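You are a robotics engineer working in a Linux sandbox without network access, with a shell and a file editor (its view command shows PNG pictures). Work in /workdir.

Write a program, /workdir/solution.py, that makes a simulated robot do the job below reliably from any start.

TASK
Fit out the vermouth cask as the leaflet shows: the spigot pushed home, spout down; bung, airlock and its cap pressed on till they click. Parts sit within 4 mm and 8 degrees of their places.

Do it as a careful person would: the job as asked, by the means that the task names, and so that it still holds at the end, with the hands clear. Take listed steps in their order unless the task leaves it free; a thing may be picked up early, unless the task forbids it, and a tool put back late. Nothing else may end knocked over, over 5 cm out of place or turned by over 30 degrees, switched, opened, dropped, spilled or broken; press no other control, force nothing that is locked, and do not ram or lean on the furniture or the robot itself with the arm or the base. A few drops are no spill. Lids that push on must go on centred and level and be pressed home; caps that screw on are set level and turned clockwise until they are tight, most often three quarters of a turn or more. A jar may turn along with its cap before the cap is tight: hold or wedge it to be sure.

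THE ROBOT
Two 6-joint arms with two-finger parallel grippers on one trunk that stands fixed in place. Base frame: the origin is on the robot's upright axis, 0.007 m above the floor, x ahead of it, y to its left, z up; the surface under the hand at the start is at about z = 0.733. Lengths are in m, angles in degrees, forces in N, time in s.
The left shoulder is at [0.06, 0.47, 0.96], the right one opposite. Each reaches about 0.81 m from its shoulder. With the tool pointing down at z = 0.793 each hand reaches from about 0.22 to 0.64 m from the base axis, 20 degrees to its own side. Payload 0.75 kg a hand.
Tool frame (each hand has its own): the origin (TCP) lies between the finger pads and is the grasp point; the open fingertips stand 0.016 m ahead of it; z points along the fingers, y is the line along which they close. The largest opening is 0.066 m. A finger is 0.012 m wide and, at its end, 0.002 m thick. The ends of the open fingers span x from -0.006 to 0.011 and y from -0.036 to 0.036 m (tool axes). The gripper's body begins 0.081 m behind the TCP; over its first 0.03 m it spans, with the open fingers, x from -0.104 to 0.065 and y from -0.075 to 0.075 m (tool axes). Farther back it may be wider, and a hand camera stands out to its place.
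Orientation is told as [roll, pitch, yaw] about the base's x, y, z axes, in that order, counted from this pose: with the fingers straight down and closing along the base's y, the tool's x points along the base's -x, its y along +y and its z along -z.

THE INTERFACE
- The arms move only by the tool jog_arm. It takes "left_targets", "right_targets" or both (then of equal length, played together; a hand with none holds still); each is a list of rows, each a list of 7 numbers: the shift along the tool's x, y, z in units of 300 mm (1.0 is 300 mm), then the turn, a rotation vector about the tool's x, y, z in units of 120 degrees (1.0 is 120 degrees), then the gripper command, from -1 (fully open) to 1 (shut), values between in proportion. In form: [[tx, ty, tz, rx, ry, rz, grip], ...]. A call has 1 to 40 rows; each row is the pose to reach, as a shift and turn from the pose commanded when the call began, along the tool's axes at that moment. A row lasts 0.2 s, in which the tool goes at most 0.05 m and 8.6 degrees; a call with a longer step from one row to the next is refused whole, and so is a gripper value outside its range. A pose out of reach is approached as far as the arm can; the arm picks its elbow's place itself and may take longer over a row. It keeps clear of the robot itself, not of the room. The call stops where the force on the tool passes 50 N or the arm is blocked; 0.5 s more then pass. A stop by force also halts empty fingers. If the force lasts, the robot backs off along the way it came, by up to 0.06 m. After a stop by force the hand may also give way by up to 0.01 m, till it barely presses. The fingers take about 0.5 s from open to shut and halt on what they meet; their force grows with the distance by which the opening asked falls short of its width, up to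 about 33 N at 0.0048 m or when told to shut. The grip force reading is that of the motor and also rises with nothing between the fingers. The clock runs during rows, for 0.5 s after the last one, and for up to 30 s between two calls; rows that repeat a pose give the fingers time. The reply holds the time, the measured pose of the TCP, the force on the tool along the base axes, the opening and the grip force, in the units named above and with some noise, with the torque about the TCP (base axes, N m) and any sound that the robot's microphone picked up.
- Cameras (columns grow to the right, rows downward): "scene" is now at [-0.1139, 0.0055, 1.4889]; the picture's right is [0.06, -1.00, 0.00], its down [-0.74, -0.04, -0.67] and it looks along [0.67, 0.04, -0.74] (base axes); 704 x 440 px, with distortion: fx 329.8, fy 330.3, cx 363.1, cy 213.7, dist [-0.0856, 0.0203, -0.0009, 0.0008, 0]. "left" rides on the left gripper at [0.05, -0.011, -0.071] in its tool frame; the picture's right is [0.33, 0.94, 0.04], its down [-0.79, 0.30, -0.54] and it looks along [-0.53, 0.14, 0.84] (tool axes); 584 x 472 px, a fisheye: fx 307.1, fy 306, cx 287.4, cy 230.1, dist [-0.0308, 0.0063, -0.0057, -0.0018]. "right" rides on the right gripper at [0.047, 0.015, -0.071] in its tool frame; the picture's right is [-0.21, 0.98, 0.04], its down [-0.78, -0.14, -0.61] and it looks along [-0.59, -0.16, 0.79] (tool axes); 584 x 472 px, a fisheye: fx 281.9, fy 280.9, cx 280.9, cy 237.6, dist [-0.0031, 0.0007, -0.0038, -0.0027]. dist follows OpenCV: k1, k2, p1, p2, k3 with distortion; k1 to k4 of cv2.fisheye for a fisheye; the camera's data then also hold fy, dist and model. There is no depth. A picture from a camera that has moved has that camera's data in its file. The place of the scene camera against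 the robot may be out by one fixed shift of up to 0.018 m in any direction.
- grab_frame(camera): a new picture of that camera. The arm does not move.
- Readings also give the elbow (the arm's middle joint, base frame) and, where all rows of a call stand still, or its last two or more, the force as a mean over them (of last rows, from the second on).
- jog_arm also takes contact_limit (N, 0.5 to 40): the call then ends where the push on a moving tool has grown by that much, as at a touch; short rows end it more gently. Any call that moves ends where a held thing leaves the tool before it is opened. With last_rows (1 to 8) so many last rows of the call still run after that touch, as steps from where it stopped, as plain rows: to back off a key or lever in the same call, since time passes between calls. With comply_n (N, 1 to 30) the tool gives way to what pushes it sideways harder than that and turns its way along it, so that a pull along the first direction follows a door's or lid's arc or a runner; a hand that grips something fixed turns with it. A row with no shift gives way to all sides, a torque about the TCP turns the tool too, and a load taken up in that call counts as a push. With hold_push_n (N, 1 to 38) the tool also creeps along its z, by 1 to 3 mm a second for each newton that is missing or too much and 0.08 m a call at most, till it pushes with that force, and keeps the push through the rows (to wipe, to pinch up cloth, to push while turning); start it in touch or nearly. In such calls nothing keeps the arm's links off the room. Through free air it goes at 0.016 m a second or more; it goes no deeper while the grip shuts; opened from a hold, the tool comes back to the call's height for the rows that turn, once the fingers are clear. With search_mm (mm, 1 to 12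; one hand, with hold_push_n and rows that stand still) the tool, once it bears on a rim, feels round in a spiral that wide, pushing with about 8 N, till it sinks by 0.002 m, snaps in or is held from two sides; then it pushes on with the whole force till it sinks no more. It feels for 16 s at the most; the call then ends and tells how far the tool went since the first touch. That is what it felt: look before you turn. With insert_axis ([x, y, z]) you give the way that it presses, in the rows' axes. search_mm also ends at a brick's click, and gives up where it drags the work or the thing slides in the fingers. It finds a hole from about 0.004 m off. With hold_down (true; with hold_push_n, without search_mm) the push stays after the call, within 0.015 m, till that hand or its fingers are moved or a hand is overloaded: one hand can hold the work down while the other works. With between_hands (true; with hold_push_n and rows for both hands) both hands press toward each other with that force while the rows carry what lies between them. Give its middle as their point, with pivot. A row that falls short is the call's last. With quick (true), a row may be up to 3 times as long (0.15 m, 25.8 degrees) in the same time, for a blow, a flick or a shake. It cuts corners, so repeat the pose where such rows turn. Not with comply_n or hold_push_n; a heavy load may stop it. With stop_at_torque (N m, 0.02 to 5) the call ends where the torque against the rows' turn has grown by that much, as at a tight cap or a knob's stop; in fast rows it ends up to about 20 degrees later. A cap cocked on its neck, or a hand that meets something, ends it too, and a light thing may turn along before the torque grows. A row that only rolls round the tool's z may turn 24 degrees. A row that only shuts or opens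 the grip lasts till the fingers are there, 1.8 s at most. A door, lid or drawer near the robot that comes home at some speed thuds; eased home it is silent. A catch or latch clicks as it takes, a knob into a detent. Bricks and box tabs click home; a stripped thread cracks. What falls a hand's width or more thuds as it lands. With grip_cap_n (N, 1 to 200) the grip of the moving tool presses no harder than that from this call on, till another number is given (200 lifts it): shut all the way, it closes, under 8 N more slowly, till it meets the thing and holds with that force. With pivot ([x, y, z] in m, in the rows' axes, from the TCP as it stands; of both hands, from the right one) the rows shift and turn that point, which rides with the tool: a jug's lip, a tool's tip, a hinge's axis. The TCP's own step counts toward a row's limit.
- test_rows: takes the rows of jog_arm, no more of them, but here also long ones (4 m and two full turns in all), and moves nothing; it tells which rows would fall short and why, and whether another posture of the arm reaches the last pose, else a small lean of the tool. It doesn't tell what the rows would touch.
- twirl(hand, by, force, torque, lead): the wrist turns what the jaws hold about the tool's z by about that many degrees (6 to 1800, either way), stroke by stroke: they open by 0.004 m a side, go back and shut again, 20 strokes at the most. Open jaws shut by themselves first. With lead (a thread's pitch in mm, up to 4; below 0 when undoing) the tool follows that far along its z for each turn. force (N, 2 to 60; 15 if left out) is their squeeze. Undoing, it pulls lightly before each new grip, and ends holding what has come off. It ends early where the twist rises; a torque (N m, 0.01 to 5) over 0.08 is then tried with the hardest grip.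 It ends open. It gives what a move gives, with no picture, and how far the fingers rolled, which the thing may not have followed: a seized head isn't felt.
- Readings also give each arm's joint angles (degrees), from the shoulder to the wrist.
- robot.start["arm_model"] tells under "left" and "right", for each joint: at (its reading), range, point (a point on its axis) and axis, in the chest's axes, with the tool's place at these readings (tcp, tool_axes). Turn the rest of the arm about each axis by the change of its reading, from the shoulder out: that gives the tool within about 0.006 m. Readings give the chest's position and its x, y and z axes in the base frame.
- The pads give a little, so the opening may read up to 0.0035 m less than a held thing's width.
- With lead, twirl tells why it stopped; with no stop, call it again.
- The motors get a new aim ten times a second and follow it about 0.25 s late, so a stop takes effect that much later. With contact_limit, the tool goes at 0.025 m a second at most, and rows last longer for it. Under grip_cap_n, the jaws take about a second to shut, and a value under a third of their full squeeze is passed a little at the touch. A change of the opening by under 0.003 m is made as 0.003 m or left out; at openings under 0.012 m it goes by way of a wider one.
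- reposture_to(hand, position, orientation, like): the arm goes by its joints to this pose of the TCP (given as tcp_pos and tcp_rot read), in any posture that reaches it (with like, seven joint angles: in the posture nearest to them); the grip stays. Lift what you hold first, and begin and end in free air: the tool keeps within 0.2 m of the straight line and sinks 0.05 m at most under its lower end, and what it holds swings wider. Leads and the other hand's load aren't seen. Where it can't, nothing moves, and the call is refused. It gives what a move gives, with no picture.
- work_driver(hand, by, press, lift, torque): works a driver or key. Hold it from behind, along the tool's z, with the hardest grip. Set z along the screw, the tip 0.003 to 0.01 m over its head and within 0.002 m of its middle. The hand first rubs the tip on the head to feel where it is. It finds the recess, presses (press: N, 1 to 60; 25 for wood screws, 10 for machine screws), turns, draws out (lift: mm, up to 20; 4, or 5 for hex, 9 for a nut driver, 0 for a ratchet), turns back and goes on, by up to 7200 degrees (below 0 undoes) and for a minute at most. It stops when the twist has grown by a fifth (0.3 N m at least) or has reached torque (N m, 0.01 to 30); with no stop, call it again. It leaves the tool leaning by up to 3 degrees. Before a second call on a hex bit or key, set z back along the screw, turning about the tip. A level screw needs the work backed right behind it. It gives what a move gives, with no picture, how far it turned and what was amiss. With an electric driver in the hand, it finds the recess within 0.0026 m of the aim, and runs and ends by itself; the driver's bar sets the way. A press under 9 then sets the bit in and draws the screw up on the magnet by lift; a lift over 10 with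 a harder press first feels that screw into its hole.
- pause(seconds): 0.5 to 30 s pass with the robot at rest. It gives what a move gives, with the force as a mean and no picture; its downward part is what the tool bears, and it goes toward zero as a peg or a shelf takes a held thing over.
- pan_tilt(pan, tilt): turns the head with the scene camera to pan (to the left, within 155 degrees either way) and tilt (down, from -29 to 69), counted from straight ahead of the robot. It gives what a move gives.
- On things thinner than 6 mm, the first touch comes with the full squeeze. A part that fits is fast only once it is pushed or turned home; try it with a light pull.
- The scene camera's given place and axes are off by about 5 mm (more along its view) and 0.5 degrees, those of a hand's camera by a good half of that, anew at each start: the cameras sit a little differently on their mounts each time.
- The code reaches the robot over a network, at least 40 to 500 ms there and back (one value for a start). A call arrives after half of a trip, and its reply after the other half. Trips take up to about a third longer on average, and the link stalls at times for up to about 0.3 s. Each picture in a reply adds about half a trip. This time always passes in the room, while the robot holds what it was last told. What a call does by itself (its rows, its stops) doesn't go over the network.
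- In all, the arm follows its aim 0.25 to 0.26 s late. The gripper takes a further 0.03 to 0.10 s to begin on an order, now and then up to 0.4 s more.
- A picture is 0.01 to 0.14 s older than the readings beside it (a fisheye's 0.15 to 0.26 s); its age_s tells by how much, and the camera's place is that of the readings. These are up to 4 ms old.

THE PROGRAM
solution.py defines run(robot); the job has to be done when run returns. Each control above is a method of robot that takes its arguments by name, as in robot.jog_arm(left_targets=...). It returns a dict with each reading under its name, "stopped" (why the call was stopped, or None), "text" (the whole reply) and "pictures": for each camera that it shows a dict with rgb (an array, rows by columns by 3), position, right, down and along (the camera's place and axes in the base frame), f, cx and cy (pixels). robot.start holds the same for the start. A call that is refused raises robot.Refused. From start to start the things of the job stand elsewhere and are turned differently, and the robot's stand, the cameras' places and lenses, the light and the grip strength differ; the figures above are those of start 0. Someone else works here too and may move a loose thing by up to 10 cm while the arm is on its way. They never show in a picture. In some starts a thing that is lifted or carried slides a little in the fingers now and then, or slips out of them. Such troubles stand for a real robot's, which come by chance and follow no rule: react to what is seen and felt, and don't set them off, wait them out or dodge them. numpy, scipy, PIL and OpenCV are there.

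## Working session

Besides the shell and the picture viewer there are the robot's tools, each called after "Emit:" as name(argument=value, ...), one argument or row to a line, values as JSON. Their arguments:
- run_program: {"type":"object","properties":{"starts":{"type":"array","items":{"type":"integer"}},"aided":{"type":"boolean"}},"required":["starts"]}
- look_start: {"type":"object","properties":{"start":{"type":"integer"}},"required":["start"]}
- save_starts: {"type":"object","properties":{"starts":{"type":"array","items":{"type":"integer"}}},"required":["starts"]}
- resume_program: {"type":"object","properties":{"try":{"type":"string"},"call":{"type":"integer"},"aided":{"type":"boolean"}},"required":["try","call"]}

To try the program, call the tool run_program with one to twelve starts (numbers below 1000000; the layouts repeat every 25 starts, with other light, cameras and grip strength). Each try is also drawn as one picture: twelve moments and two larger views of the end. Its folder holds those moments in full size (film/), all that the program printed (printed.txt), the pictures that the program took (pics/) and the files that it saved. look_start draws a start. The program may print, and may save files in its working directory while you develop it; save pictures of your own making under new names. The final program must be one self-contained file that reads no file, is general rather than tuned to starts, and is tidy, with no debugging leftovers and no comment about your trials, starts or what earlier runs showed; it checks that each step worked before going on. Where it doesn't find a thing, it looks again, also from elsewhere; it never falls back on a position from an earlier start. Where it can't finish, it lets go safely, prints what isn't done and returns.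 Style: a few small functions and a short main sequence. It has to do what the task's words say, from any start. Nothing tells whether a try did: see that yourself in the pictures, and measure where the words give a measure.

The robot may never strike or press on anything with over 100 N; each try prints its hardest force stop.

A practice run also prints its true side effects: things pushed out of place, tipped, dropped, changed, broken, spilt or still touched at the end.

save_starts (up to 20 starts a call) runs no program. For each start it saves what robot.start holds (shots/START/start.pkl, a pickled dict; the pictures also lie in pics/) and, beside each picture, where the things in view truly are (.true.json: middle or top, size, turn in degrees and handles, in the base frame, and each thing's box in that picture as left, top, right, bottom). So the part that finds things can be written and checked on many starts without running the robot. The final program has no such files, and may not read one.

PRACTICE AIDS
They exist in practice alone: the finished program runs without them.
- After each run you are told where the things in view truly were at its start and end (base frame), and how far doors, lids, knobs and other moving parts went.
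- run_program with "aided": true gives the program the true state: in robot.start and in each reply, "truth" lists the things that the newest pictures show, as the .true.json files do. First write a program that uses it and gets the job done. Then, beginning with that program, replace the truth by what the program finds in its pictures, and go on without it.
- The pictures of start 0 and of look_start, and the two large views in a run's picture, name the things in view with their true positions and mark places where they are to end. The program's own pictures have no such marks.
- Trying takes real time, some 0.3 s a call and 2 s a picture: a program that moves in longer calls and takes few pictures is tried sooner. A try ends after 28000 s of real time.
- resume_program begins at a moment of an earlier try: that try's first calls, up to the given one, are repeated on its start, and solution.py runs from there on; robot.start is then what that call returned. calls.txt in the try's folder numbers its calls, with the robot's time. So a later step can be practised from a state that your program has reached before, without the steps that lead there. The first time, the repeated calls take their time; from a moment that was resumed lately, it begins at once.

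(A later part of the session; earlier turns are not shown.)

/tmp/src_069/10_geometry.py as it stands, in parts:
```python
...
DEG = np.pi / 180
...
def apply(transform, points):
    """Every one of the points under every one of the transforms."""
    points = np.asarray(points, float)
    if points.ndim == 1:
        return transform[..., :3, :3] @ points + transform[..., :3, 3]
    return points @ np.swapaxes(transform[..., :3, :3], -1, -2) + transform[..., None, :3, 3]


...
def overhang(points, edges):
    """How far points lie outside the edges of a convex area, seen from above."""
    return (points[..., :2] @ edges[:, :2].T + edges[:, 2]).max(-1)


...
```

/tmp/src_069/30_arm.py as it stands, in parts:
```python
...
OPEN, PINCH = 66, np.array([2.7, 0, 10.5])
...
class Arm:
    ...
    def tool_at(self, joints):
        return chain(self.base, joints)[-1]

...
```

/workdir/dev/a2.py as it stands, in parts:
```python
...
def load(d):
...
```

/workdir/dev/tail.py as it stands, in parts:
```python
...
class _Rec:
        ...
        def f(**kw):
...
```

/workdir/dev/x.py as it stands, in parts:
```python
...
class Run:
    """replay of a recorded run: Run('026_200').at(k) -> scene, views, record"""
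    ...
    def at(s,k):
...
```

Emit:
run_program(
  starts=[954,2012,111,2017,807,2018,27,812,406,2020,522,2010],
)

```text
start 954: the program ran to its end; ended at 920 s after 425 calls; force stops 1, the hardest at 50 N; side effects: none; picture: runs/071_start954/film.png
truly, at the start (base frame, m): vermouth cask middle [0.332, 0.13, 0.832], turned -103.0 degrees; wooden spigot middle [0.261, 0.386, 0.752], turned -174.0 degrees; spigot handle middle [0.593, -0.083, 0.758], turned 102.0 degrees; copper drip cup middle [0.314, -0.15, 0.752], turned -25.0 degrees; airlock float middle [0.263, -0.045, 0.764], turned -17.0 degrees; bored bung middle [0.473, -0.242, 0.752], turned -54.0 degrees; airlock body middle [0.324, -0.266, 0.757], turned 21.0 degrees; airlock cap middle [0.22, 0.311, 0.752], turned -38.0 degrees; tap rest middle [0.338, 0.299, 0.759], turned -136.0 degrees; fittings block middle [0.477, -0.091, 0.75], turned -51.0 degrees; leaflet middle [0.601, 0.287, 0.868], turned -81.0 degrees
truly, at the end (base frame, m): vermouth cask middle [0.332, 0.129, 0.832], turned -103.0 degrees; wooden spigot middle [0.269, 0.144, 0.806], turned -103.0 degrees; spigot handle middle [0.235, 0.152, 0.828], turned 77.0 degrees; copper drip cup middle [0.236, 0.153, 0.763], turned 15.0 degrees; airlock float middle [0.376, 0.119, 0.974], turned 11.0 degrees; bored bung middle [0.375, 0.119, 0.927], turned -88.0 degrees; airlock body middle [0.375, 0.119, 0.956], turned -115.0 degrees; airlock cap middle [0.375, 0.119, 0.993], turned 118.0 degrees; tap rest middle [0.338, 0.299, 0.759], turned -136.0 degrees; leaflet middle [0.601, 0.287, 0.868], turned -81.0 degrees
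Looking again, because the airlock is not where it should be
All parts are fitted.
cupR _ cupL > spiL > spiL hanR > hanL bunR > ! bunL airR ! airR > floL > capL > hanL | fitted 7 | real 1878 cpu 240

start 2012: the program ran to its end; ended at 733 s after 330 calls; force stops 0; side effects: none; picture: runs/071_start2012/film.png
truly, at the start (base frame, m): vermouth cask middle [0.381, 0.04, 0.837], turned -79.0 degrees; wooden spigot middle [0.444, 0.285, 0.751], turned 44.0 degrees; spigot handle middle [0.274, -0.223, 0.758], turned 65.0 degrees; copper drip cup middle [0.286, 0.324, 0.751], turned -38.0 degrees; airlock float middle [0.349, -0.216, 0.764], turned -45.0 degrees; bored bung middle [0.54, -0.1, 0.751], turned 3.0 degrees; airlock body middle [0.333, -0.091, 0.757], turned -179.0 degrees; airlock cap middle [0.528, -0.331, 0.751], turned -108.0 degrees; tap rest middle [0.489, 0.225, 0.759], turned -92.0 degrees; leaflet middle [0.654, 0.221, 0.863], turned -92.0 degrees; fittings block middle [0.476, -0.225, 0.749], turned -112.0 degrees
truly, at the end (base frame, m): vermouth cask middle [0.381, 0.04, 0.837], turned -79.0 degrees; wooden spigot middle [0.313, 0.027, 0.81], turned -79.0 degrees; spigot handle middle [0.277, 0.02, 0.832], turned -79.0 degrees; copper drip cup middle [0.277, 0.022, 0.764], turned -166.0 degrees; airlock float middle [0.427, 0.049, 0.989], turned -85.0 degrees; bored bung middle [0.427, 0.048, 0.939], turned -4.0 degrees; airlock body middle [0.427, 0.048, 0.969], turned -172.0 degrees; airlock cap middle [0.427, 0.048, 1.009], turned -170.0 degrees; fittings block middle [0.476, -0.225, 0.749], turned -112.0 degrees; tap rest middle [0.489, 0.225, 0.759], turned -92.0 degrees
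All parts are fitted.
cupL > spiL > spiL hanR > bunR > bunL airR > floR > capR > hanL | fitted 7 | real 1625 cpu 198

start 111: the program ran to its end; ended at 1006 s after 442 calls; force stops 0; side effects: none; picture: runs/071_start111/film.png
truly, at the start (base frame, m): vermouth cask middle [0.394, 0.13, 0.833], turned -70.0 degrees; wooden spigot middle [0.406, 0.284, 0.75], turned -158.0 degrees; spigot handle middle [0.474, -0.044, 0.757], turned 176.0 degrees; copper drip cup middle [0.237, 0.408, 0.75], turned 155.0 degrees; airlock float middle [0.363, -0.056, 0.762], turned 43.0 degrees; bored bung middle [0.61, -0.171, 0.75], turned 125.0 degrees; airlock cap middle [0.407, -0.211, 0.75], turned -89.0 degrees; tap rest middle [0.311, 0.349, 0.757], turned -99.0 degrees; leaflet middle [0.524, 0.431, 0.873], turned -58.0 degrees; fittings block middle [0.586, -0.045, 0.748], turned -71.0 degrees
truly, at the end (base frame, m): vermouth cask middle [0.407, 0.071, 0.833], turned -75.0 degrees; wooden spigot middle [0.342, 0.053, 0.806], turned -75.0 degrees; spigot handle middle [0.308, 0.044, 0.828], turned 106.0 degrees; copper drip cup middle [0.309, 0.045, 0.762], turned -8.0 degrees; bored bung middle [0.451, 0.083, 0.932], turned 119.0 degrees; airlock body middle [0.451, 0.083, 0.961], turned -179.0 degrees; tap rest middle [0.311, 0.349, 0.757], turned -99.0 degrees; leaflet middle [0.524, 0.431, 0.873], turned -58.0 degrees
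Looking again, because the cask is not where it was
All parts are fitted.
casL ! casL airL _ casL cupL > spiL > spiL spiL hanR > bunR > airL > floL > capR > hanL | fitted 7 | real 1918 cpu 275

start 2017: the program ran to its end; ended at 2513 s after 930 calls; force stops 1, the hardest at 50 N; side effects: vc lid on the floor; picture: runs/071_start2017/film.png
truly, at the start (base frame, m): vermouth cask middle [0.411, 0.058, 0.851], turned -79.0 degrees; wooden spigot middle [0.564, 0.238, 0.759], turned -49.0 degrees; spigot handle middle [0.435, -0.205, 0.767], turned 51.0 degrees; copper drip cup middle [0.303, 0.215, 0.76], turned 32.0 degrees; airlock float middle [0.395, -0.293, 0.773], turned -138.0 degrees; bored bung middle [0.349, -0.213, 0.76], turned 68.0 degrees; airlock body middle [0.315, -0.083, 0.766], turned 45.0 degrees; airlock cap middle [0.493, -0.067, 0.76], turned 30.0 degrees; tap rest middle [0.411, 0.27, 0.768], turned -108.0 degrees
truly, at the end (base frame, m): vermouth cask middle [0.411, 0.058, 0.851], turned -79.0 degrees; wooden spigot middle [0.339, 0.043, 0.821], turned -79.0 degrees; spigot handle middle [0.301, 0.036, 0.846], turned 102.0 degrees; copper drip cup middle [0.302, 0.036, 0.773], turned -153.0 degrees; airlock float middle [0.461, 0.07, 1.012], turned -161.0 degrees; bored bung middle [0.46, 0.067, 0.958], turned 167.0 degrees; airlock body middle [0.46, 0.067, 0.991], turned 107.0 degrees; tap rest middle [0.411, 0.27, 0.768], turned -108.0 degrees
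Looking again, because stopped in row 5 (right hand): the held thing left the tool; the commanded pose is now the measured one
Looking again, because the cap was not found
Looking again, because the cap was not found
Looking again, because the cap was not found
Looking again, because the cap was not found
Looking again, because the cap was not found
Looking again, because the cap was not found
Looking again, because the cap was not found
Looking again, because the cap was not found
Looking again, because the cap was not found
Looking again, because the cap was not found
Looking again, because the cap was not found
Not fitted: cap
cupL > spiL > spiR hanR > bunR > ! airL > floR > floL capR > ! ! ! ! ! ! ! ! ! ! ! ! | fitted 6 | real 3215 cpu 503

start 807: the program ran to its end; ended at 897 s after 442 calls; force stops 0; side effects: none; picture: runs/071_start807/film.png
truly, at the start (base frame, m): vermouth cask middle [0.347, 0.111, 0.834], turned -98.0 degrees; wooden spigot middle [0.298, 0.341, 0.744], turned 83.0 degrees; spigot handle middle [0.38, -0.244, 0.751], turned 113.0 degrees; copper drip cup middle [0.254, 0.361, 0.744], turned -138.0 degrees; airlock float middle [0.344, -0.281, 0.757], turned 62.0 degrees; bored bung middle [0.227, -0.215, 0.744], turned -169.0 degrees; airlock body middle [0.42, -0.023, 0.75], turned -42.0 degrees; airlock cap middle [0.321, -0.148, 0.744], turned 80.0 degrees; fittings block middle [0.456, -0.173, 0.742], turned -91.0 degrees
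truly, at the end (base frame, m): vermouth cask middle [0.347, 0.111, 0.834], turned -98.0 degrees; wooden spigot middle [0.275, 0.122, 0.805], turned -98.0 degrees; spigot handle middle [0.237, 0.128, 0.829], turned -99.0 degrees; copper drip cup middle [0.238, 0.128, 0.757], turned 76.0 degrees; airlock float middle [0.396, 0.105, 0.992], turned 33.0 degrees; bored bung middle [0.395, 0.104, 0.94], turned 57.0 degrees; airlock body middle [0.395, 0.104, 0.972], turned -154.0 degrees; airlock cap middle [0.395, 0.104, 1.013], turned 50.0 degrees; tap rest middle [0.446, 0.333, 0.752], turned -57.0 degrees
Looking again, because the handle does not go in
All parts are fitted.
cupL > spiL > spiL hanR > ! _ spiL hanR > hanL hanL bunR > airR > floR > floL capL > hanL | fitted 7 | real 1904 cpu 249

start 2018: the program ran to its end; ended at 652 s after 322 calls; force stops 0; side effects: none; picture: runs/071_start2018/film.png
truly, at the start (base frame, m): vermouth cask middle [0.397, -0.001, 0.839], turned -105.0 degrees; wooden spigot middle [0.577, 0.15, 0.753], turned -112.0 degrees; spigot handle middle [0.323, -0.2, 0.76], turned 22.0 degrees; copper drip cup middle [0.304, 0.171, 0.753], turned 22.0 degrees; airlock float middle [0.424, -0.119, 0.765], turned -146.0 degrees; bored bung middle [0.197, -0.172, 0.753], turned 79.0 degrees; airlock body middle [0.374, -0.383, 0.759], turned 126.0 degrees; airlock cap middle [0.266, -0.296, 0.753], turned -159.0 degrees; fittings block middle [0.428, -0.254, 0.751], turned -136.0 degrees; tap rest middle [0.438, 0.254, 0.76], turned -147.0 degrees
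truly, at the end (base frame, m): vermouth cask middle [0.397, -0.001, 0.839], turned -105.0 degrees; wooden spigot middle [0.329, 0.017, 0.811], turned -105.0 degrees; spigot handle middle [0.294, 0.026, 0.834], turned 73.0 degrees; copper drip cup middle [0.294, 0.026, 0.765], turned 177.0 degrees; airlock float middle [0.443, -0.014, 0.99], turned 175.0 degrees; bored bung middle [0.442, -0.013, 0.94], turned -75.0 degrees; airlock body middle [0.442, -0.013, 0.97], turned -140.0 degrees; airlock cap middle [0.442, -0.013, 1.01], turned 115.0 degrees; fittings block middle [0.428, -0.254, 0.751], turned -136.0 degrees; tap rest middle [0.438, 0.254, 0.76], turned -147.0 degrees
All parts are fitted.
cupL > spiL > spiL hanR > hanL bunR > airR > floR > capR > hanL | fitted 7 | real 1659 cpu 201

start 27: the program ran to its end; ended at 655 s after 311 calls; force stops 0; side effects: none; picture: runs/071_start27/film.png
truly, at the start (base frame, m): 
truly, at the end (base frame, m): 
All parts are fitted.
cupR > spiL > spiL hanR > bunL > airR > floR > floL capL > hanL | fitted 7 | real 1575 cpu 195

start 812: the program ran to its end; ended at 734 s after 336 calls; force stops 1, the hardest at 50 N; side effects: none; picture: runs/071_start812/film.png
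truly, at the start (base frame, m): vermouth cask middle [0.381, 0.04, 0.837], turned -79.0 degrees; wooden spigot middle [0.429, 0.286, 0.751], turned 59.0 degrees; spigot handle middle [0.274, -0.223, 0.758], turned 65.0 degrees; copper drip cup middle [0.286, 0.324, 0.751], turned -38.0 degrees; airlock float middle [0.349, -0.216, 0.764], turned -45.0 degrees; bored bung middle [0.54, -0.1, 0.751], turned 3.0 degrees; airlock body middle [0.333, -0.091, 0.757], turned -179.0 degrees; airlock cap middle [0.528, -0.331, 0.751], turned -108.0 degrees; tap rest middle [0.489, 0.225, 0.759], turned -92.0 degrees; fittings block middle [0.476, -0.225, 0.749], turned -112.0 degrees
truly, at the end (base frame, m): vermouth cask middle [0.38, 0.038, 0.837], turned -79.0 degrees; wooden spigot middle [0.312, 0.025, 0.81], turned -79.0 degrees; spigot handle middle [0.276, 0.019, 0.832], turned -81.0 degrees; copper drip cup middle [0.276, 0.019, 0.764], turned -153.0 degrees; airlock float middle [0.426, 0.046, 0.989], turned 22.0 degrees; bored bung middle [0.426, 0.047, 0.939], turned -2.0 degrees; airlock body middle [0.426, 0.047, 0.969], turned -177.0 degrees; airlock cap middle [0.426, 0.047, 1.009], turned -169.0 degrees; fittings block middle [0.476, -0.225, 0.749], turned -112.0 degrees; tap rest middle [0.489, 0.225, 0.759], turned -92.0 degrees
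All parts are fitted.
cupL > spiL > spiL hanR > hanL bunR > ! airR > floR > capR > hanR | fitted 7 | real 1688 cpu 198

start 406: the program ran to its end; ended at 636 s after 287 calls; force stops 0; side effects: none; picture: runs/071_start406/film.png
truly, at the start (base frame, m): vermouth cask middle [0.379, 0.101, 0.836], turned -87.0 degrees; wooden spigot middle [0.45, 0.372, 0.746], turned 74.0 degrees; spigot handle middle [0.271, -0.229, 0.754], turned 108.0 degrees; copper drip cup middle [0.327, -0.047, 0.746], turned 138.0 degrees; airlock float middle [0.569, -0.174, 0.759], turned -72.0 degrees; bored bung middle [0.535, -0.108, 0.746], turned -137.0 degrees; airlock body middle [0.427, -0.255, 0.757], turned -130.0 degrees; airlock cap middle [0.315, 0.241, 0.746], turned 0.0 degrees; fittings block middle [0.441, -0.144, 0.744], turned -85.0 degrees; leaflet middle [0.638, 0.294, 0.874], turned -87.0 degrees; tap rest middle [0.366, 0.382, 0.754], turned -69.0 degrees
truly, at the end (base frame, m): vermouth cask middle [0.379, 0.101, 0.836], turned -87.0 degrees; wooden spigot middle [0.307, 0.098, 0.807], turned -87.0 degrees; spigot handle middle [0.268, 0.096, 0.831], turned -86.0 degrees; copper drip cup middle [0.268, 0.096, 0.759], turned 163.0 degrees; airlock float middle [0.429, 0.103, 0.993], turned -7.0 degrees; bored bung middle [0.427, 0.104, 0.941], turned -89.0 degrees; airlock body middle [0.427, 0.104, 0.973], turned -87.0 degrees; airlock cap middle [0.427, 0.104, 1.014], turned 105.0 degrees; tap rest middle [0.366, 0.382, 0.754], turned -69.0 degrees
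All parts are fitted.
cupL > spiL > spiL hanR > bunR > airR > floR > capL > hanL | fitted 7 | real 1608 cpu 191

start 2020: the program ran to its end; ended at 807 s after 369 calls; force stops 0; side effects: none; picture: runs/071_start2020/film.png
truly, at the start (base frame, m): vermouth cask middle [0.393, 0.057, 0.837], turned -94.0 degrees; wooden spigot middle [0.382, 0.332, 0.748], turned -89.0 degrees; spigot handle middle [0.525, -0.132, 0.755], turned -19.0 degrees; copper drip cup middle [0.337, -0.216, 0.748], turned 145.0 degrees; airlock float middle [0.372, -0.102, 0.761], turned -106.0 degrees; bored bung middle [0.351, -0.292, 0.748], turned 86.0 degrees; airlock body middle [0.299, -0.113, 0.754], turned -142.0 degrees; airlock cap middle [0.523, 0.218, 0.748], turned 86.0 degrees; fittings block middle [0.443, -0.179, 0.746], turned -94.0 degrees; tap rest middle [0.423, 0.247, 0.756], turned -127.0 degrees; leaflet middle [0.69, 0.168, 0.858], turned -98.0 degrees
truly, at the end (base frame, m): vermouth cask middle [0.393, 0.057, 0.837], turned -94.0 degrees; wooden spigot middle [0.321, 0.061, 0.808], turned -94.0 degrees; spigot handle middle [0.283, 0.064, 0.832], turned -93.0 degrees; copper drip cup middle [0.284, 0.063, 0.761], turned 163.0 degrees; airlock float middle [0.442, 0.055, 0.994], turned -156.0 degrees; bored bung middle [0.441, 0.054, 0.942], turned 78.0 degrees; airlock body middle [0.441, 0.054, 0.974], turned -100.0 degrees; airlock cap middle [0.441, 0.054, 1.015], turned 93.0 degrees; tap rest middle [0.423, 0.247, 0.756], turned -127.0 degrees; fittings block middle [0.443, -0.179, 0.746], turned -94.0 degrees
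Looking again, because the spigot is not where it should be
All parts are fitted.
cupR > spiL ! spiL > spiL hanR > bunR > airR > floR > capL > hanL | fitted 7 | real 1824 cpu 269

start 522: the program ran to its end; ended at 894 s after 347 calls; force stops 0; side effects: none; picture: runs/071_start522/film.png
truly, at the start (base frame, m): vermouth cask middle [0.481, 0.104, 0.845], turned -87.0 degrees; wooden spigot middle [0.635, 0.425, 0.757], turned -74.0 degrees; spigot handle middle [0.467, -0.001, 0.766], turned -129.0 degrees; copper drip cup middle [0.439, -0.087, 0.759], turned 122.0 degrees; airlock float middle [0.358, -0.025, 0.772], turned -179.0 degrees; bored bung middle [0.507, -0.27, 0.759], turned -176.0 degrees; airlock body middle [0.358, -0.098, 0.765], turned -100.0 degrees; airlock cap middle [0.384, 0.32, 0.759], turned 96.0 degrees; fittings block middle [0.558, -0.126, 0.757], turned -79.0 degrees
truly, at the end (base frame, m): vermouth cask middle [0.484, 0.103, 0.845], turned -87.0 degrees; wooden spigot middle [0.414, 0.099, 0.817], turned -87.0 degrees; spigot handle middle [0.377, 0.096, 0.84], turned -86.0 degrees; copper drip cup middle [0.378, 0.097, 0.771], turned 64.0 degrees; airlock float middle [0.531, 0.106, 0.997], turned 152.0 degrees; bored bung middle [0.53, 0.106, 0.947], turned 71.0 degrees; airlock body middle [0.53, 0.106, 0.977], turned -124.0 degrees; airlock cap middle [0.53, 0.106, 1.017], turned 146.0 degrees
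Looking again, because the bung is not where it should be
All parts are fitted.
cupR > spiL > hanR > bunR ! bunR > airR > floL > capL > hanL | fitted 7 | real 1771 cpu 231

start 2010: the program ran to its end; ended at 785 s after 332 calls; force stops 0; side effects: none; picture: runs/071_start2010/film.png
truly, at the start (base frame, m): vermouth cask middle [0.492, 0.091, 0.84], turned -89.0 degrees; wooden spigot middle [0.49, 0.365, 0.755], turned -75.0 degrees; spigot handle middle [0.31, -0.222, 0.762], turned -18.0 degrees; copper drip cup middle [0.506, 0.265, 0.755], turned -20.0 degrees; airlock float middle [0.418, -0.108, 0.767], turned -38.0 degrees; bored bung middle [0.334, -0.121, 0.755], turned 137.0 degrees; airlock body middle [0.249, -0.212, 0.761], turned 66.0 degrees; airlock cap middle [0.657, -0.174, 0.755], turned -177.0 degrees; fittings block middle [0.541, -0.211, 0.753], turned -79.0 degrees
truly, at the end (base frame, m): vermouth cask middle [0.491, 0.091, 0.84], turned -89.0 degrees; wooden spigot middle [0.422, 0.091, 0.813], turned -89.0 degrees; spigot handle middle [0.386, 0.09, 0.835], turned -89.0 degrees; copper drip cup middle [0.385, 0.09, 0.767], turned 95.0 degrees; airlock float middle [0.538, 0.092, 0.991], turned -45.0 degrees; bored bung middle [0.538, 0.092, 0.941], turned 164.0 degrees; airlock body middle [0.538, 0.092, 0.971], turned -110.0 degrees; airlock cap middle [0.538, 0.092, 1.011], turned -143.0 degrees
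All parts are fitted.
cupL > spiL > spiL hanR > bunL > airR > floL > capR _ capL > hanL | fitted 7 | real 1639 cpu 211
```

```bash
cd /workdir; grep -n "cap" runs/071_start2017/log.txt | head -3 | cut -c1-80; awk '/VISIT#[0-9]+ float/{f=1} f' runs/071_start2017/log.txt | cut -c1-220 | head -52; echo; head -42 runs/071_start111/log.txt | cut -c1-260
```

```text
3:[60 143s] STOCK#1 cask [410.  57. 852.] z1.00; leaflet [690. 254. 888.] z1.00;
122:[268 647s] VISIT#52 cap right cost 2.4 tilt 50 h 24 w 33.9 at [491. -67. 747
124:[276 669s]   watch#53 cap table [0.78, 0.73] [ 0.7  0.4  0.2  0.   0.  -0. ]
[228 553s] VISIT#43 float right cost 2.2 tilt 50 h 53 w 9.7 at [ 393. -293.  747.] q [   4.   19.  129. -106.  -52.   42.]
[237 580s]   cask [0.72] [-0.7  0.2 -0.3  0.   0.   0.1]
[237 580s]   watch#44 float table [0.59, 0.58] [ 0.7  0.2  0.5 -0.  -0.  -0.3]
[239 584s]   settle 1 [-0.   1.3  0.6 -0.1 -0.   0.2] F [-10.2  -2.2   6.5]
[240 586s]   width 8.0
[241 588s] INSERT#45 float right cost 4.1 tilt 50 h 53 w 9.7 at [459.  67. 983.] q [53. 34. 47.  4. 50. -5.]
[245 599s]   cask [0.74] [-0.5  0.1 -0.2  0.   0.  -0. ]
[245 599s]   watch#46 float hand [0.61, 0.63] [-0.5  1.1 -0.2 -0.2  0.8  0.2] misfit [ 0.5 -1.1 57.7 -0.1 -0.9  0.1]
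[247 602s]   cask [0.73] [ 0.3  0.5  0.2  0.1 -0.3 -0.3]
[247 602s]   watch#47 float hand [0.65, 0.66] [-0.1  0.3  0.1 -0.   0.5 -0. ] misfit [-0.1  0.1 51.2 -0.1 -0.7  0.3]
[249 607s]   settle 2 [ 1.1  0.3  0.8 -0.1 -0.  -0.3] F [ 9.1 10.6  0.5]
[251 609s]   cask [0.75] [ 0.3  0.1 -0.2 -0.1  0.3  0.1]
[251 609s]   watch#48 float hand [0.56, 0.59] [-0.2 -0.2  0.2 -0.  -0.4 -0. ] misfit [ 0.7 -1.3 37.3  0.2  0.7  0. ]
[256 621s]   settle 4 [-2.3  1.  -0.3 -0.1 -0.6 -0.1] F [-3.2 -1.8  1.5]
[260 628s]   cask [0.8] [ 0.1 -0.6  0.  -0.1  0.   0.1]
[260 628s]   watch#49 float seat [0.42, 0.43, 0.28] [ 0.2  0.7 -0.8  1.3  2.7 -0.4] misfit [-1.6 -0.3  2.3  1.2  3.3 -0.3]
[260 628s] VISIT#50 float left cost 3.5 tilt 21 h 53 w 9.7 at [460.  69. 985.] q [-45.  30.  52.  -1.  78.   4.]
[268 647s]   cask [0.84] [-0.7  0.3 -0.   0.1 -0.   0.1]
[268 647s]   watch#51 float seat [0.27, 0.58, 0.57] [-0.8  0.7 -2.3 -0.3 -3.6 -0. ] misfit [-2.5  0.5  0.1  1.  -0.3 -0.3]
[268 647s] VISIT#52 cap right cost 2.4 tilt 50 h 24 w 33.9 at [491. -67. 747.] q [ 36.  39.  98. 101.  20.  61.]
[276 669s]   cask [0.68] [-0.3 -0.9  0.4  0.1  0.  -0.2]
[276 669s]   watch#53 cap table [0.78, 0.73] [ 0.7  0.4  0.2  0.   0.  -0. ]
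[280 677s]   settle 3 [ 0.1 -0.8 -0.4  0.3 -0.2  0. ] F [-1.8 -2.7 -8. ]
[281 679s]   width 31.2
[282 681s] INSERT#54 cap right cost 3.0 tilt 50 h 24 w 33.9 at [ 459.   67. 1019.] q [  57.   33.   54.  -17.   46. -157.]
[288 706s]    TEXT jog_arm ['heard: thud, thud', 'stopped in row 5 (right hand): the held thing left the tool; the commanded pose is now the measured one']
[289 707s]    TEXT reposture_to ['heard: thud']
[289 707s] SETBACK stopped in row 5 (right hand): the held thing left the tool; the commanded pose is now the measured one ['travel', 'move', 'follow', 'play'] [25.6, 0.0]
[351 860s] survey#55
[351 860s]   cask [0.82] [-0.  -0.   0.1 -0.   0.  -0. ]
[351 860s] SETBACK the cap was not found ['_run_code', '<module>', 'run', 'take_stock'] [65.6, 66.0]
[408 1020s] survey#56
[408 1020s]   cask [0.83] [-0.  -0.1 -0.1 -0.   0.  -0. ]
[408 1020s] SETBACK the cap was not found ['_run_code', '<module>', 'run', 'take_stock'] [65.6, 66.0]
[470 1193s] survey#57
[470 1193s]   cask [0.81] [-0.1 -0.1 -0.1 -0.   0.1 -0. ]
[470 1193s] SETBACK the cap was not found ['_run_code', '<module>', 'run', 'take_stock'] [65.6, 66.0]
[528 1353s] survey#58
[528 1353s]   cask [0.82] [-0.1  0.  -0.1  0.   0.   0. ]
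[528 1353s] SETBACK the cap was not found ['_run_code', '<module>', 'run', 'take_stock'] [65.6, 66.0]
[582 1508s] survey#59
[582 1508s]   cask [0.82] [-0.2 -0.1 -0.1 -0.   0.1 -0. ]
[582 1508s] SETBACK the cap was not found ['_run_code', '<module>', 'run', 'take_stock'] [65.6, 66.0]
[639 1663s] survey#60
[639 1663s]   cask [0.81] [-0.1 -0.  -0.  -0.   0.1 -0. ]
[639 1663s] SETBACK the cap was not found ['_run_code', '<module>', 'run', 'take_stock'] [65.6, 66.0]
[695 1817s] survey#61
[695 1817s]   cask [0.8] [-0.1  0.   0.1  0.   0.  -0. ]
[695 1817s] SETBACK the cap was not found ['_run_code', '<module>', 'run', 'take_stock'] [65.6, 66.0]
[755 1992s] survey#62
[755 1992s]   cask [0.82] [-0.1 -0.   0.  -0.   0.  -0. ]
[755 1992s] SETBACK the cap was not found ['_run_code', '<module>', 'run', 'take_stock'] [65.6, 66.0]

[60 125s] survey#0
[60 125s]   cask [0.82] [-0.  -0.1 -0.  -0.   0.  -0. ]
[60 125s] STOCK#1 cask [391. 127. 833.] z1.00; leaflet [505. 416. 873.] z1.00; table [500.   0. 712.] z1.00; block [582. -49. 748.] z1.00; rest [310. 346. 757.] z1.00; cup [236. 405. 748.] z1.00; spigot [404. 280. 750.] z0.02; handle [470. -48. 756.] z1.00; bu
[60 125s] VISIT#2 cask left cost 0.4 tilt 0 h 188 w 37.5 at [434. 142. 737.] q [-45.  29.  73.   0.  78.  26.]
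[67 168s] SETBACK the cask is not where it was ['bring_out', 'slide_cask', 'visit', 'spot_cask'] [54.1, 66.0]
[67 168s]   cask [0.09] [ 0. -0.  0. -0.  0.  0.]
[126 290s] survey#3
[126 290s]   cask [0.81] [ 0.  -0.  -0.1 -0.   0.  -0. ]
[126 290s] STOCK#4 cask [413.  69. 833.] z1.00; missing []
[126 290s] VISIT#5 cask left cost 0.5 tilt 10 h 188 w 37.5 at [457.  81. 737.] q [ -45.   34.   65.   -5.   73. -148.]
[133 337s]   cask [0.82] [ 0.1  0.2 -0.   0.   0.   0. ]
[133 337s]   watch#6 cask table [0.83, 0.82] [ 0.2  0.2 -0.   0.  -0.  -0. ]
[135 341s]   settle 1 [-0.2 -0.2  0.2  0.  -0.1 -0.2] F [ 2.6 -1.8  6. ]
[136 343s]   width 37.1
[138 347s]   push 2 F [15.1 -5.8 -0. ] [439.2  77.8 736.4] w 37.1
[143 354s]   cask [0.82] [-2.  -1.1  0.3 -0.4  0.4 -0.1]
[143 354s] VISIT#7 airlock left cost 5.8 tilt 21 h 52 w 37.3 at [595. 186. 755.] q [-27.  64.  36. -11.  62.  27.]
[149 390s]   cask [0.42] [-0. -0.  0. -0.  0.  0.]
[149 390s]   watch#8 airlock table [0.5, 0.5] [ 1.1 -1.3 -0.8 -3.2 -2.5  0. ]
[154 398s]   settle 4 [ 0.8 -0.5  1.4  0.2 -0.1 -0.1] F [-28.8  15.7   4.5]
[155 400s]   width 36.0
[156 402s] SET_DOWN#9 airlock left cost 2.6 tilt 21 h 52 w 37.3 at [305. 224. 755.] q [-43.  22. 119. -30.  46. 113.]
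[160 412s]   watch#10 airlock hand [0.46, 0.54] [-1.7 -0.6 -1.2  0.6 -2.6  0.8]
[161 415s]   settle 1 [ 0.2 -0.8  0.6 -0.   0.1  0. ] F [ 3.4 -1.3  5.5]
[166 422s]   watch#11 airlock table [0.44, 0.43] [-0.7  2.2 -0.7  1.7  1.4 -0.5]
[166 422s] VISIT#12 cask left cost 2.6 tilt 30 h 73 w 26.0 at [437.  77. 737.] q [ -67.   39.   84.   36.   58. -101.]
[172 440s]   cask [0.7] [ 0.1 -0.5  0.1 -0.1 -0.  -0.1]
[172 440s]   watch#13 cask table [0.71, 0.7] [ 0.3 -0.3 -0.2 -0.  -0.  -0.1]
[176 449s]   push 2 F [-10.2   6.5  -1.7] [447.5  81.4 735.6] w 42.2
[181 455s]   cask [0.7] [ 0.2 -0.2  0.1 -0.1 -0.  -0.1]
[181 455s] VISIT#14 cup left cost 1.1 tilt 10 h 18 w 50.1 at [236. 406. 735.] q [-14.   2. 149. -10.  37. -34.]
[186 466s]   cask [0.0] [ 0.  0.  0. -0.  0.  0.]
[186 466s]   watch#15 cup table [0.84, 0.83] [ 0.5 -0.6  1.2  0.2  0.2 -0.5]
[188 470s]   settle 1 [-0.4  0.7  0.2 -0.   0.1 -0.2] F [4.1 0.6 7.3]
[189 471s]   width 48.6
[190 473s] INSERT#16 cup left cost 1.4 tilt 10 h 18 w 50.1 at [305.  42. 749.] q [-65.  43.  77.  10.  64.  66.]
[194 484s]   cask [0.67] [1.1 0.4 0.  0.  0.  0.5]
[194 484s]   watch#17 cup hand [0.75, 0.76] [-0.1  0.9  0.9  0.3 -0.1  0.4] misfit [-0.4 -1.6 20.4 -0.6  0.3  0.2]
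[196 486s]   cask [0.61] [-0.   0.3  0.  -0.  -0.   0.2]
[196 486s]   watch#18 cup hand [0.76, 0.75] [ 0.1  0.1  0.1 -0.1 -0.4 -0. ] misfit [-0.6  0.8 12.4 -0.3 -0.2 -0.1]
[197 488s]   settle 1 [ 0.7 -0.4  1.2  0.2  0.1 -0.1] F [-6.6 16.1  4.1]
[199 490s]   cask [0.64] [-0.5 -1.  -0.   0.  -0.1 -0.3]
```

```bash
cd /workdir; cat src/60_planning.py; sed -n 282,290p runs/071_start2017/calls.txt | cut -c1-150
```

```text
# ---------------------------------------------------------------------------- planning

FINGER_BALLS = np.concatenate([np.linspace(tip, base, 9) for tip, base in [
    ((-.5, 1, 15.5, 1), (-17, 10, -33, 7)), ((6, 1, 15.5, 1), (21, 10, -33, 7)), ((2.5, 1, 15.5, 1), (2, 17, -35, 13))]]
    + [box((-9, 14), [16], (-45, -62), [15])])
HAND_BALLS = np.r_[FINGER_BALLS, FINGER_BALLS * [1, -1, 1, 1],
                   box((-8, 6), range(-60, 61, 15), [-86], [15]), box((-19, 17), (-72, 72), (-94, -77), [4]),
                   box([-96], (-10, 10), [-107], [16]), box([-77], (-10, 10), [-116], [16]),
                   [(-52, 0, -123, 15), (-20, 3, -115, 24), (0, 3, -115, 24), (0, 0, -150, 36), (0, 0, -180, 30), (0, 0, -200, 32)]]
JAW_TRAVEL = np.outer(np.sign(HAND_BALLS[:, 1]) * (HAND_BALLS[:, 2] > -70), Y / 2)
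FOREARM_BALLS = box([0], [0], range(0, 300, 30), [34])
PITCHES = np.arange(-130, 131, 10) * DEG
BACK_OFF, LIFT, PLAY = 45, 35, 16


def hand_balls(widths):
    return HAND_BALLS[:, :3] + np.multiply.outer(np.minimum(widths, OPEN), JAW_TRAVEL)


def clearance(arm, joints, widths, things, load=np.zeros((0, 3))):
    """For each posture, the least gap between the things and the hand, its camera, its load or the forearm."""
    frames = chain(arm.base, joints)
    centres = np.concatenate([apply(frames[5], hand_balls(widths)), apply(frames[5], [apply(arm.mount, -11 * Z), *load]),
                              apply(frames[2], FOREARM_BALLS[:, :3])], -2)
    radii = np.r_[HAND_BALLS[:, 3], 14, np.zeros(len(load)), FOREARM_BALLS[:, 3]]
    return np.min([(thing.distance(centres, 70) - radii).min(-1) for thing in things], axis=0)


def rate(arm, tools, widths, things):
    """Cost and postures of short runs of tool poses (stations x runs), with the jaws' widths."""
    options = arm.postures(np.array(tools))
    margins = np.minimum(options - JOINT_RANGE[0], JOINT_RANGE[1] - options)
    strain = np.exp(-np.abs(margins) / (8 * DEG)).sum(3) + 2 * np.exp(-(options[..., 4] / (14 * DEG)) ** 2)
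    strain += np.exp((32 - options[..., 2] / DEG) / 8)  # a stretched arm has no reach to spare
    swing = np.abs(np.diff(options, axis=1)).max((1, 3), initial=0)
    costs = np.where((margins > 0).all((1, 3)) & (swing < 1), strain.max(1) + swing ** 2, np.inf)
    postures = np.where((costs[0] <= costs[1])[:, None], *np.nan_to_num(options))
    costs = costs.min(0)
    for joints, width in zip(postures, np.broadcast_to(widths, postures.shape[:2])):
        fine = np.isfinite(costs)
        if fine.any():
            gaps = clearance(arm, joints[fine], width[fine], things)
            costs[fine] += np.where(gaps > .5, 2.5 / (np.abs(gaps) + .5), np.inf)
    return costs, postures


def arch(arm, ends, shifts):
    """A smooth way between two postures, drawn towards the places that lie so far off their own."""
    options = np.nan_to_num(arm.postures(pose(shifts) @ arm.tool_at(ends)) - ends)
    pulls = np.clip(ends + options[norm(options, axis=2).argmin(0), [0, 1]].clip(-1, 1), *JOINT_RANGE)
    knots = np.array([ends[0], *pulls.repeat(2, 0), ends[1]])[:, None]
    share = np.linspace(0, 1, int(np.abs(np.diff(knots, axis=0)).sum(0).max() / (5 * DEG)) + 5)[:, None]
    while len(knots) > 1:
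        knots = knots[:-1] + np.diff(knots, axis=0) * (share - .1 * np.sin(2 * np.pi * share))
    return knots[0]


def route(arm, goal, things):
    """A clear way through joint space: straight if it can be, else arched as little as needed."""
    ends = np.array([arm.joints, goal])
    load = apply(arm.grasp, arm.load.shape.corners[::3] * arm.load.scale) if arm.load else []
    room = clearance(arm, ends, arm.width, things, load)
    for ample, height in product((18, 10, 5), np.linspace(0, 350, 150)):
        path = arch(arm, ends, height * DICE.normal(Z, .4, (2, 3)))
        dense = ndimage.zoom(path, (2.5, 1), order=1, mode='nearest')
        places = arm.tool_at(dense)[:, :3, 3]
        needed = np.minimum(ample, (room - 3 + .1 * norm(places[:, None] - places[[0, -1]], axis=2)).min(1))
        if (clearance(arm, dense, arm.width, things, load) > needed).all():
            return path[1:]
    raise Setback(f'no clear way for the {arm.side} arm')


def grasps(scene, thing, odd=False):
    """Tool poses in a thing's frame that pinch it across its axis, with their widths and costs; odd ones lie in between.

    Thin holds cost more where the fingers hide them from the camera, as do loose holds and those like failed ones."""
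    turn, lean, shallow = DICE.uniform(0, [15 * DEG, 10 * DEG, 6]) * odd
    ways = [(azimuth + turn * (sides is AROUND), height * thing.scale, width * thing.scale, bite - shallow, pitch + lean)
            for azimuth, (height, width, bite, sides), pitch in product(AROUND, HOLDS[thing.name], PITCHES) if azimuth in sides]
    azimuths, heights, widths, bites, pitches = np.transpose(ways)
    tools = pose(np.outer(heights, Z)) @ spin(Z, azimuths) @ spin(Y, pitches) @ FINGERS_DOWN @ pose(np.outer(bites, Z) - PINCH)
    gaps = (thing.distance(apply(thing.pose @ tools, hand_balls(widths + 5))) - HAND_BALLS[:, 3]).min(1)
    distrust = sum(1.5 * np.exp(-norm((tools[:, 2] - tool[2]) * [2, 2, 2, .1], axis=1) ** 2)
                   for other, tool in scene.letdowns if other is thing)
    looseness = shallow / 4 + (bites.max() - bites) / 8 + 3 * (heights < 10)
    costs = (widths < 12) * np.exp(.3 + pitches / (25 * DEG)) + looseness + distrust
    return tools, widths, np.where(gaps > 2, costs, np.inf)


def pushes(cask):
    """Like grasps, but for setting the spread fingertips before the cask's head, low enough not to tip it."""
    heights, tilts, rolls = np.transpose(list(product((70, 85, 100), AROUND[1:6], ALONG_Y)))
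    tips = pose((np.outer(heights, Z) - 98 * X) * cask.scale) @ spin(Y, -tilts) @ spin(Z, rolls)
    tools, widths = tips @ FINGERS_DOWN @ pose(-FINGER[0] * Z), np.full(len(tips), 26)
    gaps = (cask.distance(apply(cask.pose @ tools, hand_balls(widths + PLAY))) - HAND_BALLS[:, 3]).min(1)
    return tools, widths, np.where(gaps > 2, heights / 50, np.inf)


@dataclass
class Stop:
    """Ways for one arm to hold a part at one place; indexing picks one of them."""
    arm: Arm
    place: np.ndarray
    cost: np.ndarray
    tool: np.ndarray        # in the part's frame
    width: np.ndarray
    backed_off: np.ndarray  # the posture with the open hand clear of the part
    lifted: np.ndarray      # the posture with the part clear of the place

    def __getitem__(self, index):
        return Stop(self.arm, self.place, *(ways[index] for ways in list(vars(self).values())[2:]))


def rate_stop(arm, thing, family, places, things, pressed=False):
    """Rate the grasps on a part that is taken or left at the first of the places, and moved by the others."""
    tools, widths, costs = family
    held = np.array(places)[:, None] @ tools
    tilt = np.arccos(np.clip(-held[..., 2, 2].max(0), -1, 1))
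    fine, postures = np.isfinite(costs) & (tilt < 95 * DEG), np.zeros((len(places) + 3, len(tools), 6))
    looking_up = np.maximum(0, -held[0, :, 2, 0])
    costs = np.where(fine, costs + tilt ** 2 + looking_up * (1 + 2 * pressed * looking_up), np.inf)
    approach = [held[0, fine] @ pose(-back * Z) for back in (BACK_OFF, BACK_OFF / 2, 0)]
    jaws = [widths[fine] + PLAY] * 3 + [widths[fine]] * len(places)
    extra, postures[:, fine] = rate(arm, [*approach, *held[:, fine]], jaws, things)
    costs[fine] += extra + pressed * np.exp((58 - postures[2, fine, 2] / DEG) / 12)
    count = len(tools) // min(thing.shape.turns, len(AROUND))
    best = costs.reshape(-1, count).argmin(0) * count + np.arange(count)
    return Stop(arm, places[0], costs, tools, widths, postures[0], postures[-1])[best]


def lifting(place, way=LIFT * Z):
    return pose(np.outer([0, .5, 1], way)) @ place


def ease_of_taking(scene, thing, tries=30):
    """The least cost of taking a loose part, and the grasps for it; in a tight spot, odd ones are tried too."""
    options, places = [], lifting(thing.pose)
    while len(options) < tries and all(cost > 6 for cost, _ in options):
        family = grasps(scene, thing, odd=bool(options))
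        options.append((min(rate_stop(arm, thing, family, places, scene.around(thing)).cost.min() for arm in scene.arms), family))
    return min(options, key=lambda option: option[0])


def table_places(scene, thing):
    """For each of a part's stances, its usual one first, poses in which it could be set down."""
    for stance in sorted(stances(thing), key=lambda stance: round(abs(stance[2, 2] - PARTS[thing.name].stands))):
        yaws = [0] if thing.shape.turns == ROUND and abs(stance[2, 2]) > .99 else AROUND[::4]
        yield [pose(spot, yaw * Z) @ stance for spot, yaw in product(scene.free_spots(thing), yaws)]


def first_leg(scene, thing, family, stopovers, limit):
    """Start and end of the first leg on the easiest way to the seat, and whether that leg gets there.

    Sets of stopovers are added until a way is within the limit. A part that is not round may go in askew."""
    part, seat, nodes, tolls = PARTS[thing.name], scene.seat(thing), [], []

    def add(places, toll, pressed=False):
        nodes.append([rate_stop(arm, thing, family, places, scene.around(thing), pressed) for arm in scene.arms])
        tolls.append(toll)

    add(lifting(thing.pose), 0)
    rolls = [0] if thing.shape.turns == ROUND else np.arange(-90, 91, 15) * DEG
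    for roll in rolls:
        add(lifting(seat @ spin(Z, roll), (part.depth + 15) * seat[:3, 2]), 2 * bool(roll) + 2 * abs(roll), part.snaps)
    for places in stopovers:
        for place in places:
            add(lifting(place), 4)
        costs = np.array([np.r_[left.cost, right.cost] for left, right in nodes])
        legs = np.array([(costs + row).min(1) + tolls for row in costs])
        totals, previous = sparse.csgraph.dijkstra(legs, indices=0, return_predecessors=True)
        goal = end = 1 + totals[1:1 + len(rolls)].argmin()
        if totals[goal] < limit:
            while previous[end]:
                end = previous[end]
            return *easiest(zip(nodes[0], nodes[end]))[1:], end == goal


def plan_carry(scene, thing):
    """A leg straight to the seat if there is an easy one, else the first of a way over the table."""
    for attempt in range(15):
        if leg := first_leg(scene, thing, grasps(scene, thing, odd=attempt > 0), [[]], 11):
            return leg
    for attempt in range(5):
        family = grasps(scene, thing, odd=True) if attempt else ease_of_taking(scene, thing)[1]
        if leg := first_leg(scene, thing, family, table_places(scene, thing), np.inf):
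            return leg
    raise Setback(f'no hand can take the {thing.name} to its seat')


def easiest(legs):
    """Cost, start and end of the easiest of some legs, each a pair of stops, with its best grasp."""
    options = [(np.inf, None, None)]
    for start, end in legs:
        grasp = (start.cost + end.cost).argmin()
        options.append((start.cost[grasp] + end.cost[grasp], start[grasp], end[grasp]))
    return min(options, key=lambda option: option[0])


def plan_aside(scene, thing, later):
    """Start and end of a leg to a place on the table that is in the open now and in the later scene, if there is one."""
    family, things = ease_of_taking(scene, thing)[1], scene.around(thing)
    starts = [rate_stop(arm, thing, family, lifting(thing.pose), things) for arm in scene.arms]
    for places in table_places(later, thing):
        cost, *leg = easiest((start, rate_stop(start.arm, thing, family, lifting(place), things + later.around(thing)))
                             for start, place in product(starts, places))
        if cost < np.inf:
            return leg


def plan_shift(scene, thing, family, place, pressed=False):
    """Start and end of a leg, if there is one, that slides or turns a thing towards a place as far as one grasp allows."""
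    things, way = scene.around(thing), glide(thing.pose, nearest_alike(place, thing), 40)
    for count in range(len(way), 0, -1):
        places = [thing.pose, *way[:count]]
        cost, *leg = easiest((rate_stop(arm, thing, family, places, things, pressed),
                              rate_stop(arm, thing, family, places[::-1], things)) for arm in scene.arms)
        if cost < (25 if count > 1 else np.inf):
            return leg


282 681.2 s jog_arm
283 682.4 s reposture_to
284 689.2 s jog_arm
285 694.0 s jog_arm
286 698.8 s jog_arm
287 703.6 s jog_arm
288 705.9 s jog_arm
289 707.1 s reposture_to
290 708.2 s reposture_to
```

```bash
cd /workdir/dev; cat > g3.py <<'E'
from x import *
def plays(name):
    R=Run(name);P=[]
    with open(R.d+'/plays.pkl','rb') as f:
        while f.peek(1): P.append(pickle.load(f))
    return R,P
if __name__=='__main__':
    R,P=plays(sys.argv[1]);S=R.at(2)[0]
    for p in P:
        if int(sys.argv[2])<=p['call']<=int(sys.argv[3]):
            a=S.arms[p['side']=='right'];print(p['call'],p['side'],p['load'],len(p['aims']),p['by'][-4:],'end',apply(a.tool_at(p['q']+a.offset),PINCH),p['q']/DEG)
            if p['load']:
                for q in p['aims'][::4]:
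                    T=a.tool_at(q+a.offset);print('   ',apply(T,PINCH).round(),'tilt %.0f'%(np.arccos(-T[2,2])/DEG),'edge %.0f'%overhang(apply(T,PINCH),S.table_top))
E
python g3.py 071_2017 282 289; grep -h -B3 "held thing left" ../runs/0[3-7]*/log.txt | grep -c SETBACK;  grep -l "held thing left" ../runs/*/log.txt ../runs/*/printed.txt | cut -d/ -f3 | sort -u | tr '\n' ' '
```

```text
282 right cap 3 ['fit_parts', 'carry', 'line', 'follow'] end [491.4 -66.3 808. ] [36.5 38.6 97.9 99.1 19.6 64.9]
    [497. -63. 810.] tilt 52 edge -283
289 right cap 93 ['insert', 'travel', 'move', 'follow'] end [ 442.8   43.2 1112. ] [  57.7   26.1   56.   -16.8   49.4 -154.2]
    [494. -61. 842.] tilt 53 edge -281
    [488. -58. 867.] tilt 54 edge -275
    [481. -56. 895.] tilt 55 edge -268
    [472. -56. 926.] tilt 55 edge -259
    [462. -57. 960.] tilt 55 edge -248
    [450. -55. 997.] tilt 55 edge -237
    [ 436.  -52. 1029.] tilt 54 edge -223
    [ 429.  -49. 1044.] tilt 53 edge -217
    [ 423.  -46. 1059.] tilt 52 edge -211
    [ 418.  -41. 1074.] tilt 51 edge -206
    [ 414.  -37. 1089.] tilt 50 edge -202
    [ 414.  -30. 1089.] tilt 48 edge -203
    [ 415.  -23. 1097.] tilt 47 edge -204
    [ 416.  -17. 1111.] tilt 46 edge -205
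    [ 417.  -12. 1124.] tilt 47 edge -207
    [ 418.   -6. 1135.] tilt 47 edge -209
    [ 420.    0. 1144.] tilt 48 edge -211
    [ 424.    9. 1150.] tilt 49 edge -215
    [ 430.   23. 1148.] tilt 50 edge -222
    [ 437.   35. 1136.] tilt 51 edge -230
    [ 443.   47. 1121.] tilt 51 edge -237
    [ 449.   56. 1104.] tilt 51 edge -244
    [ 454.   63. 1089.] tilt 51 edge -249
    [ 459.   70. 1075.] tilt 51 edge -254
6
029_start221 036_start313 041_start500 050_start900 058_start825 058_start833 058_start847 059_start833 071_start2017 
```

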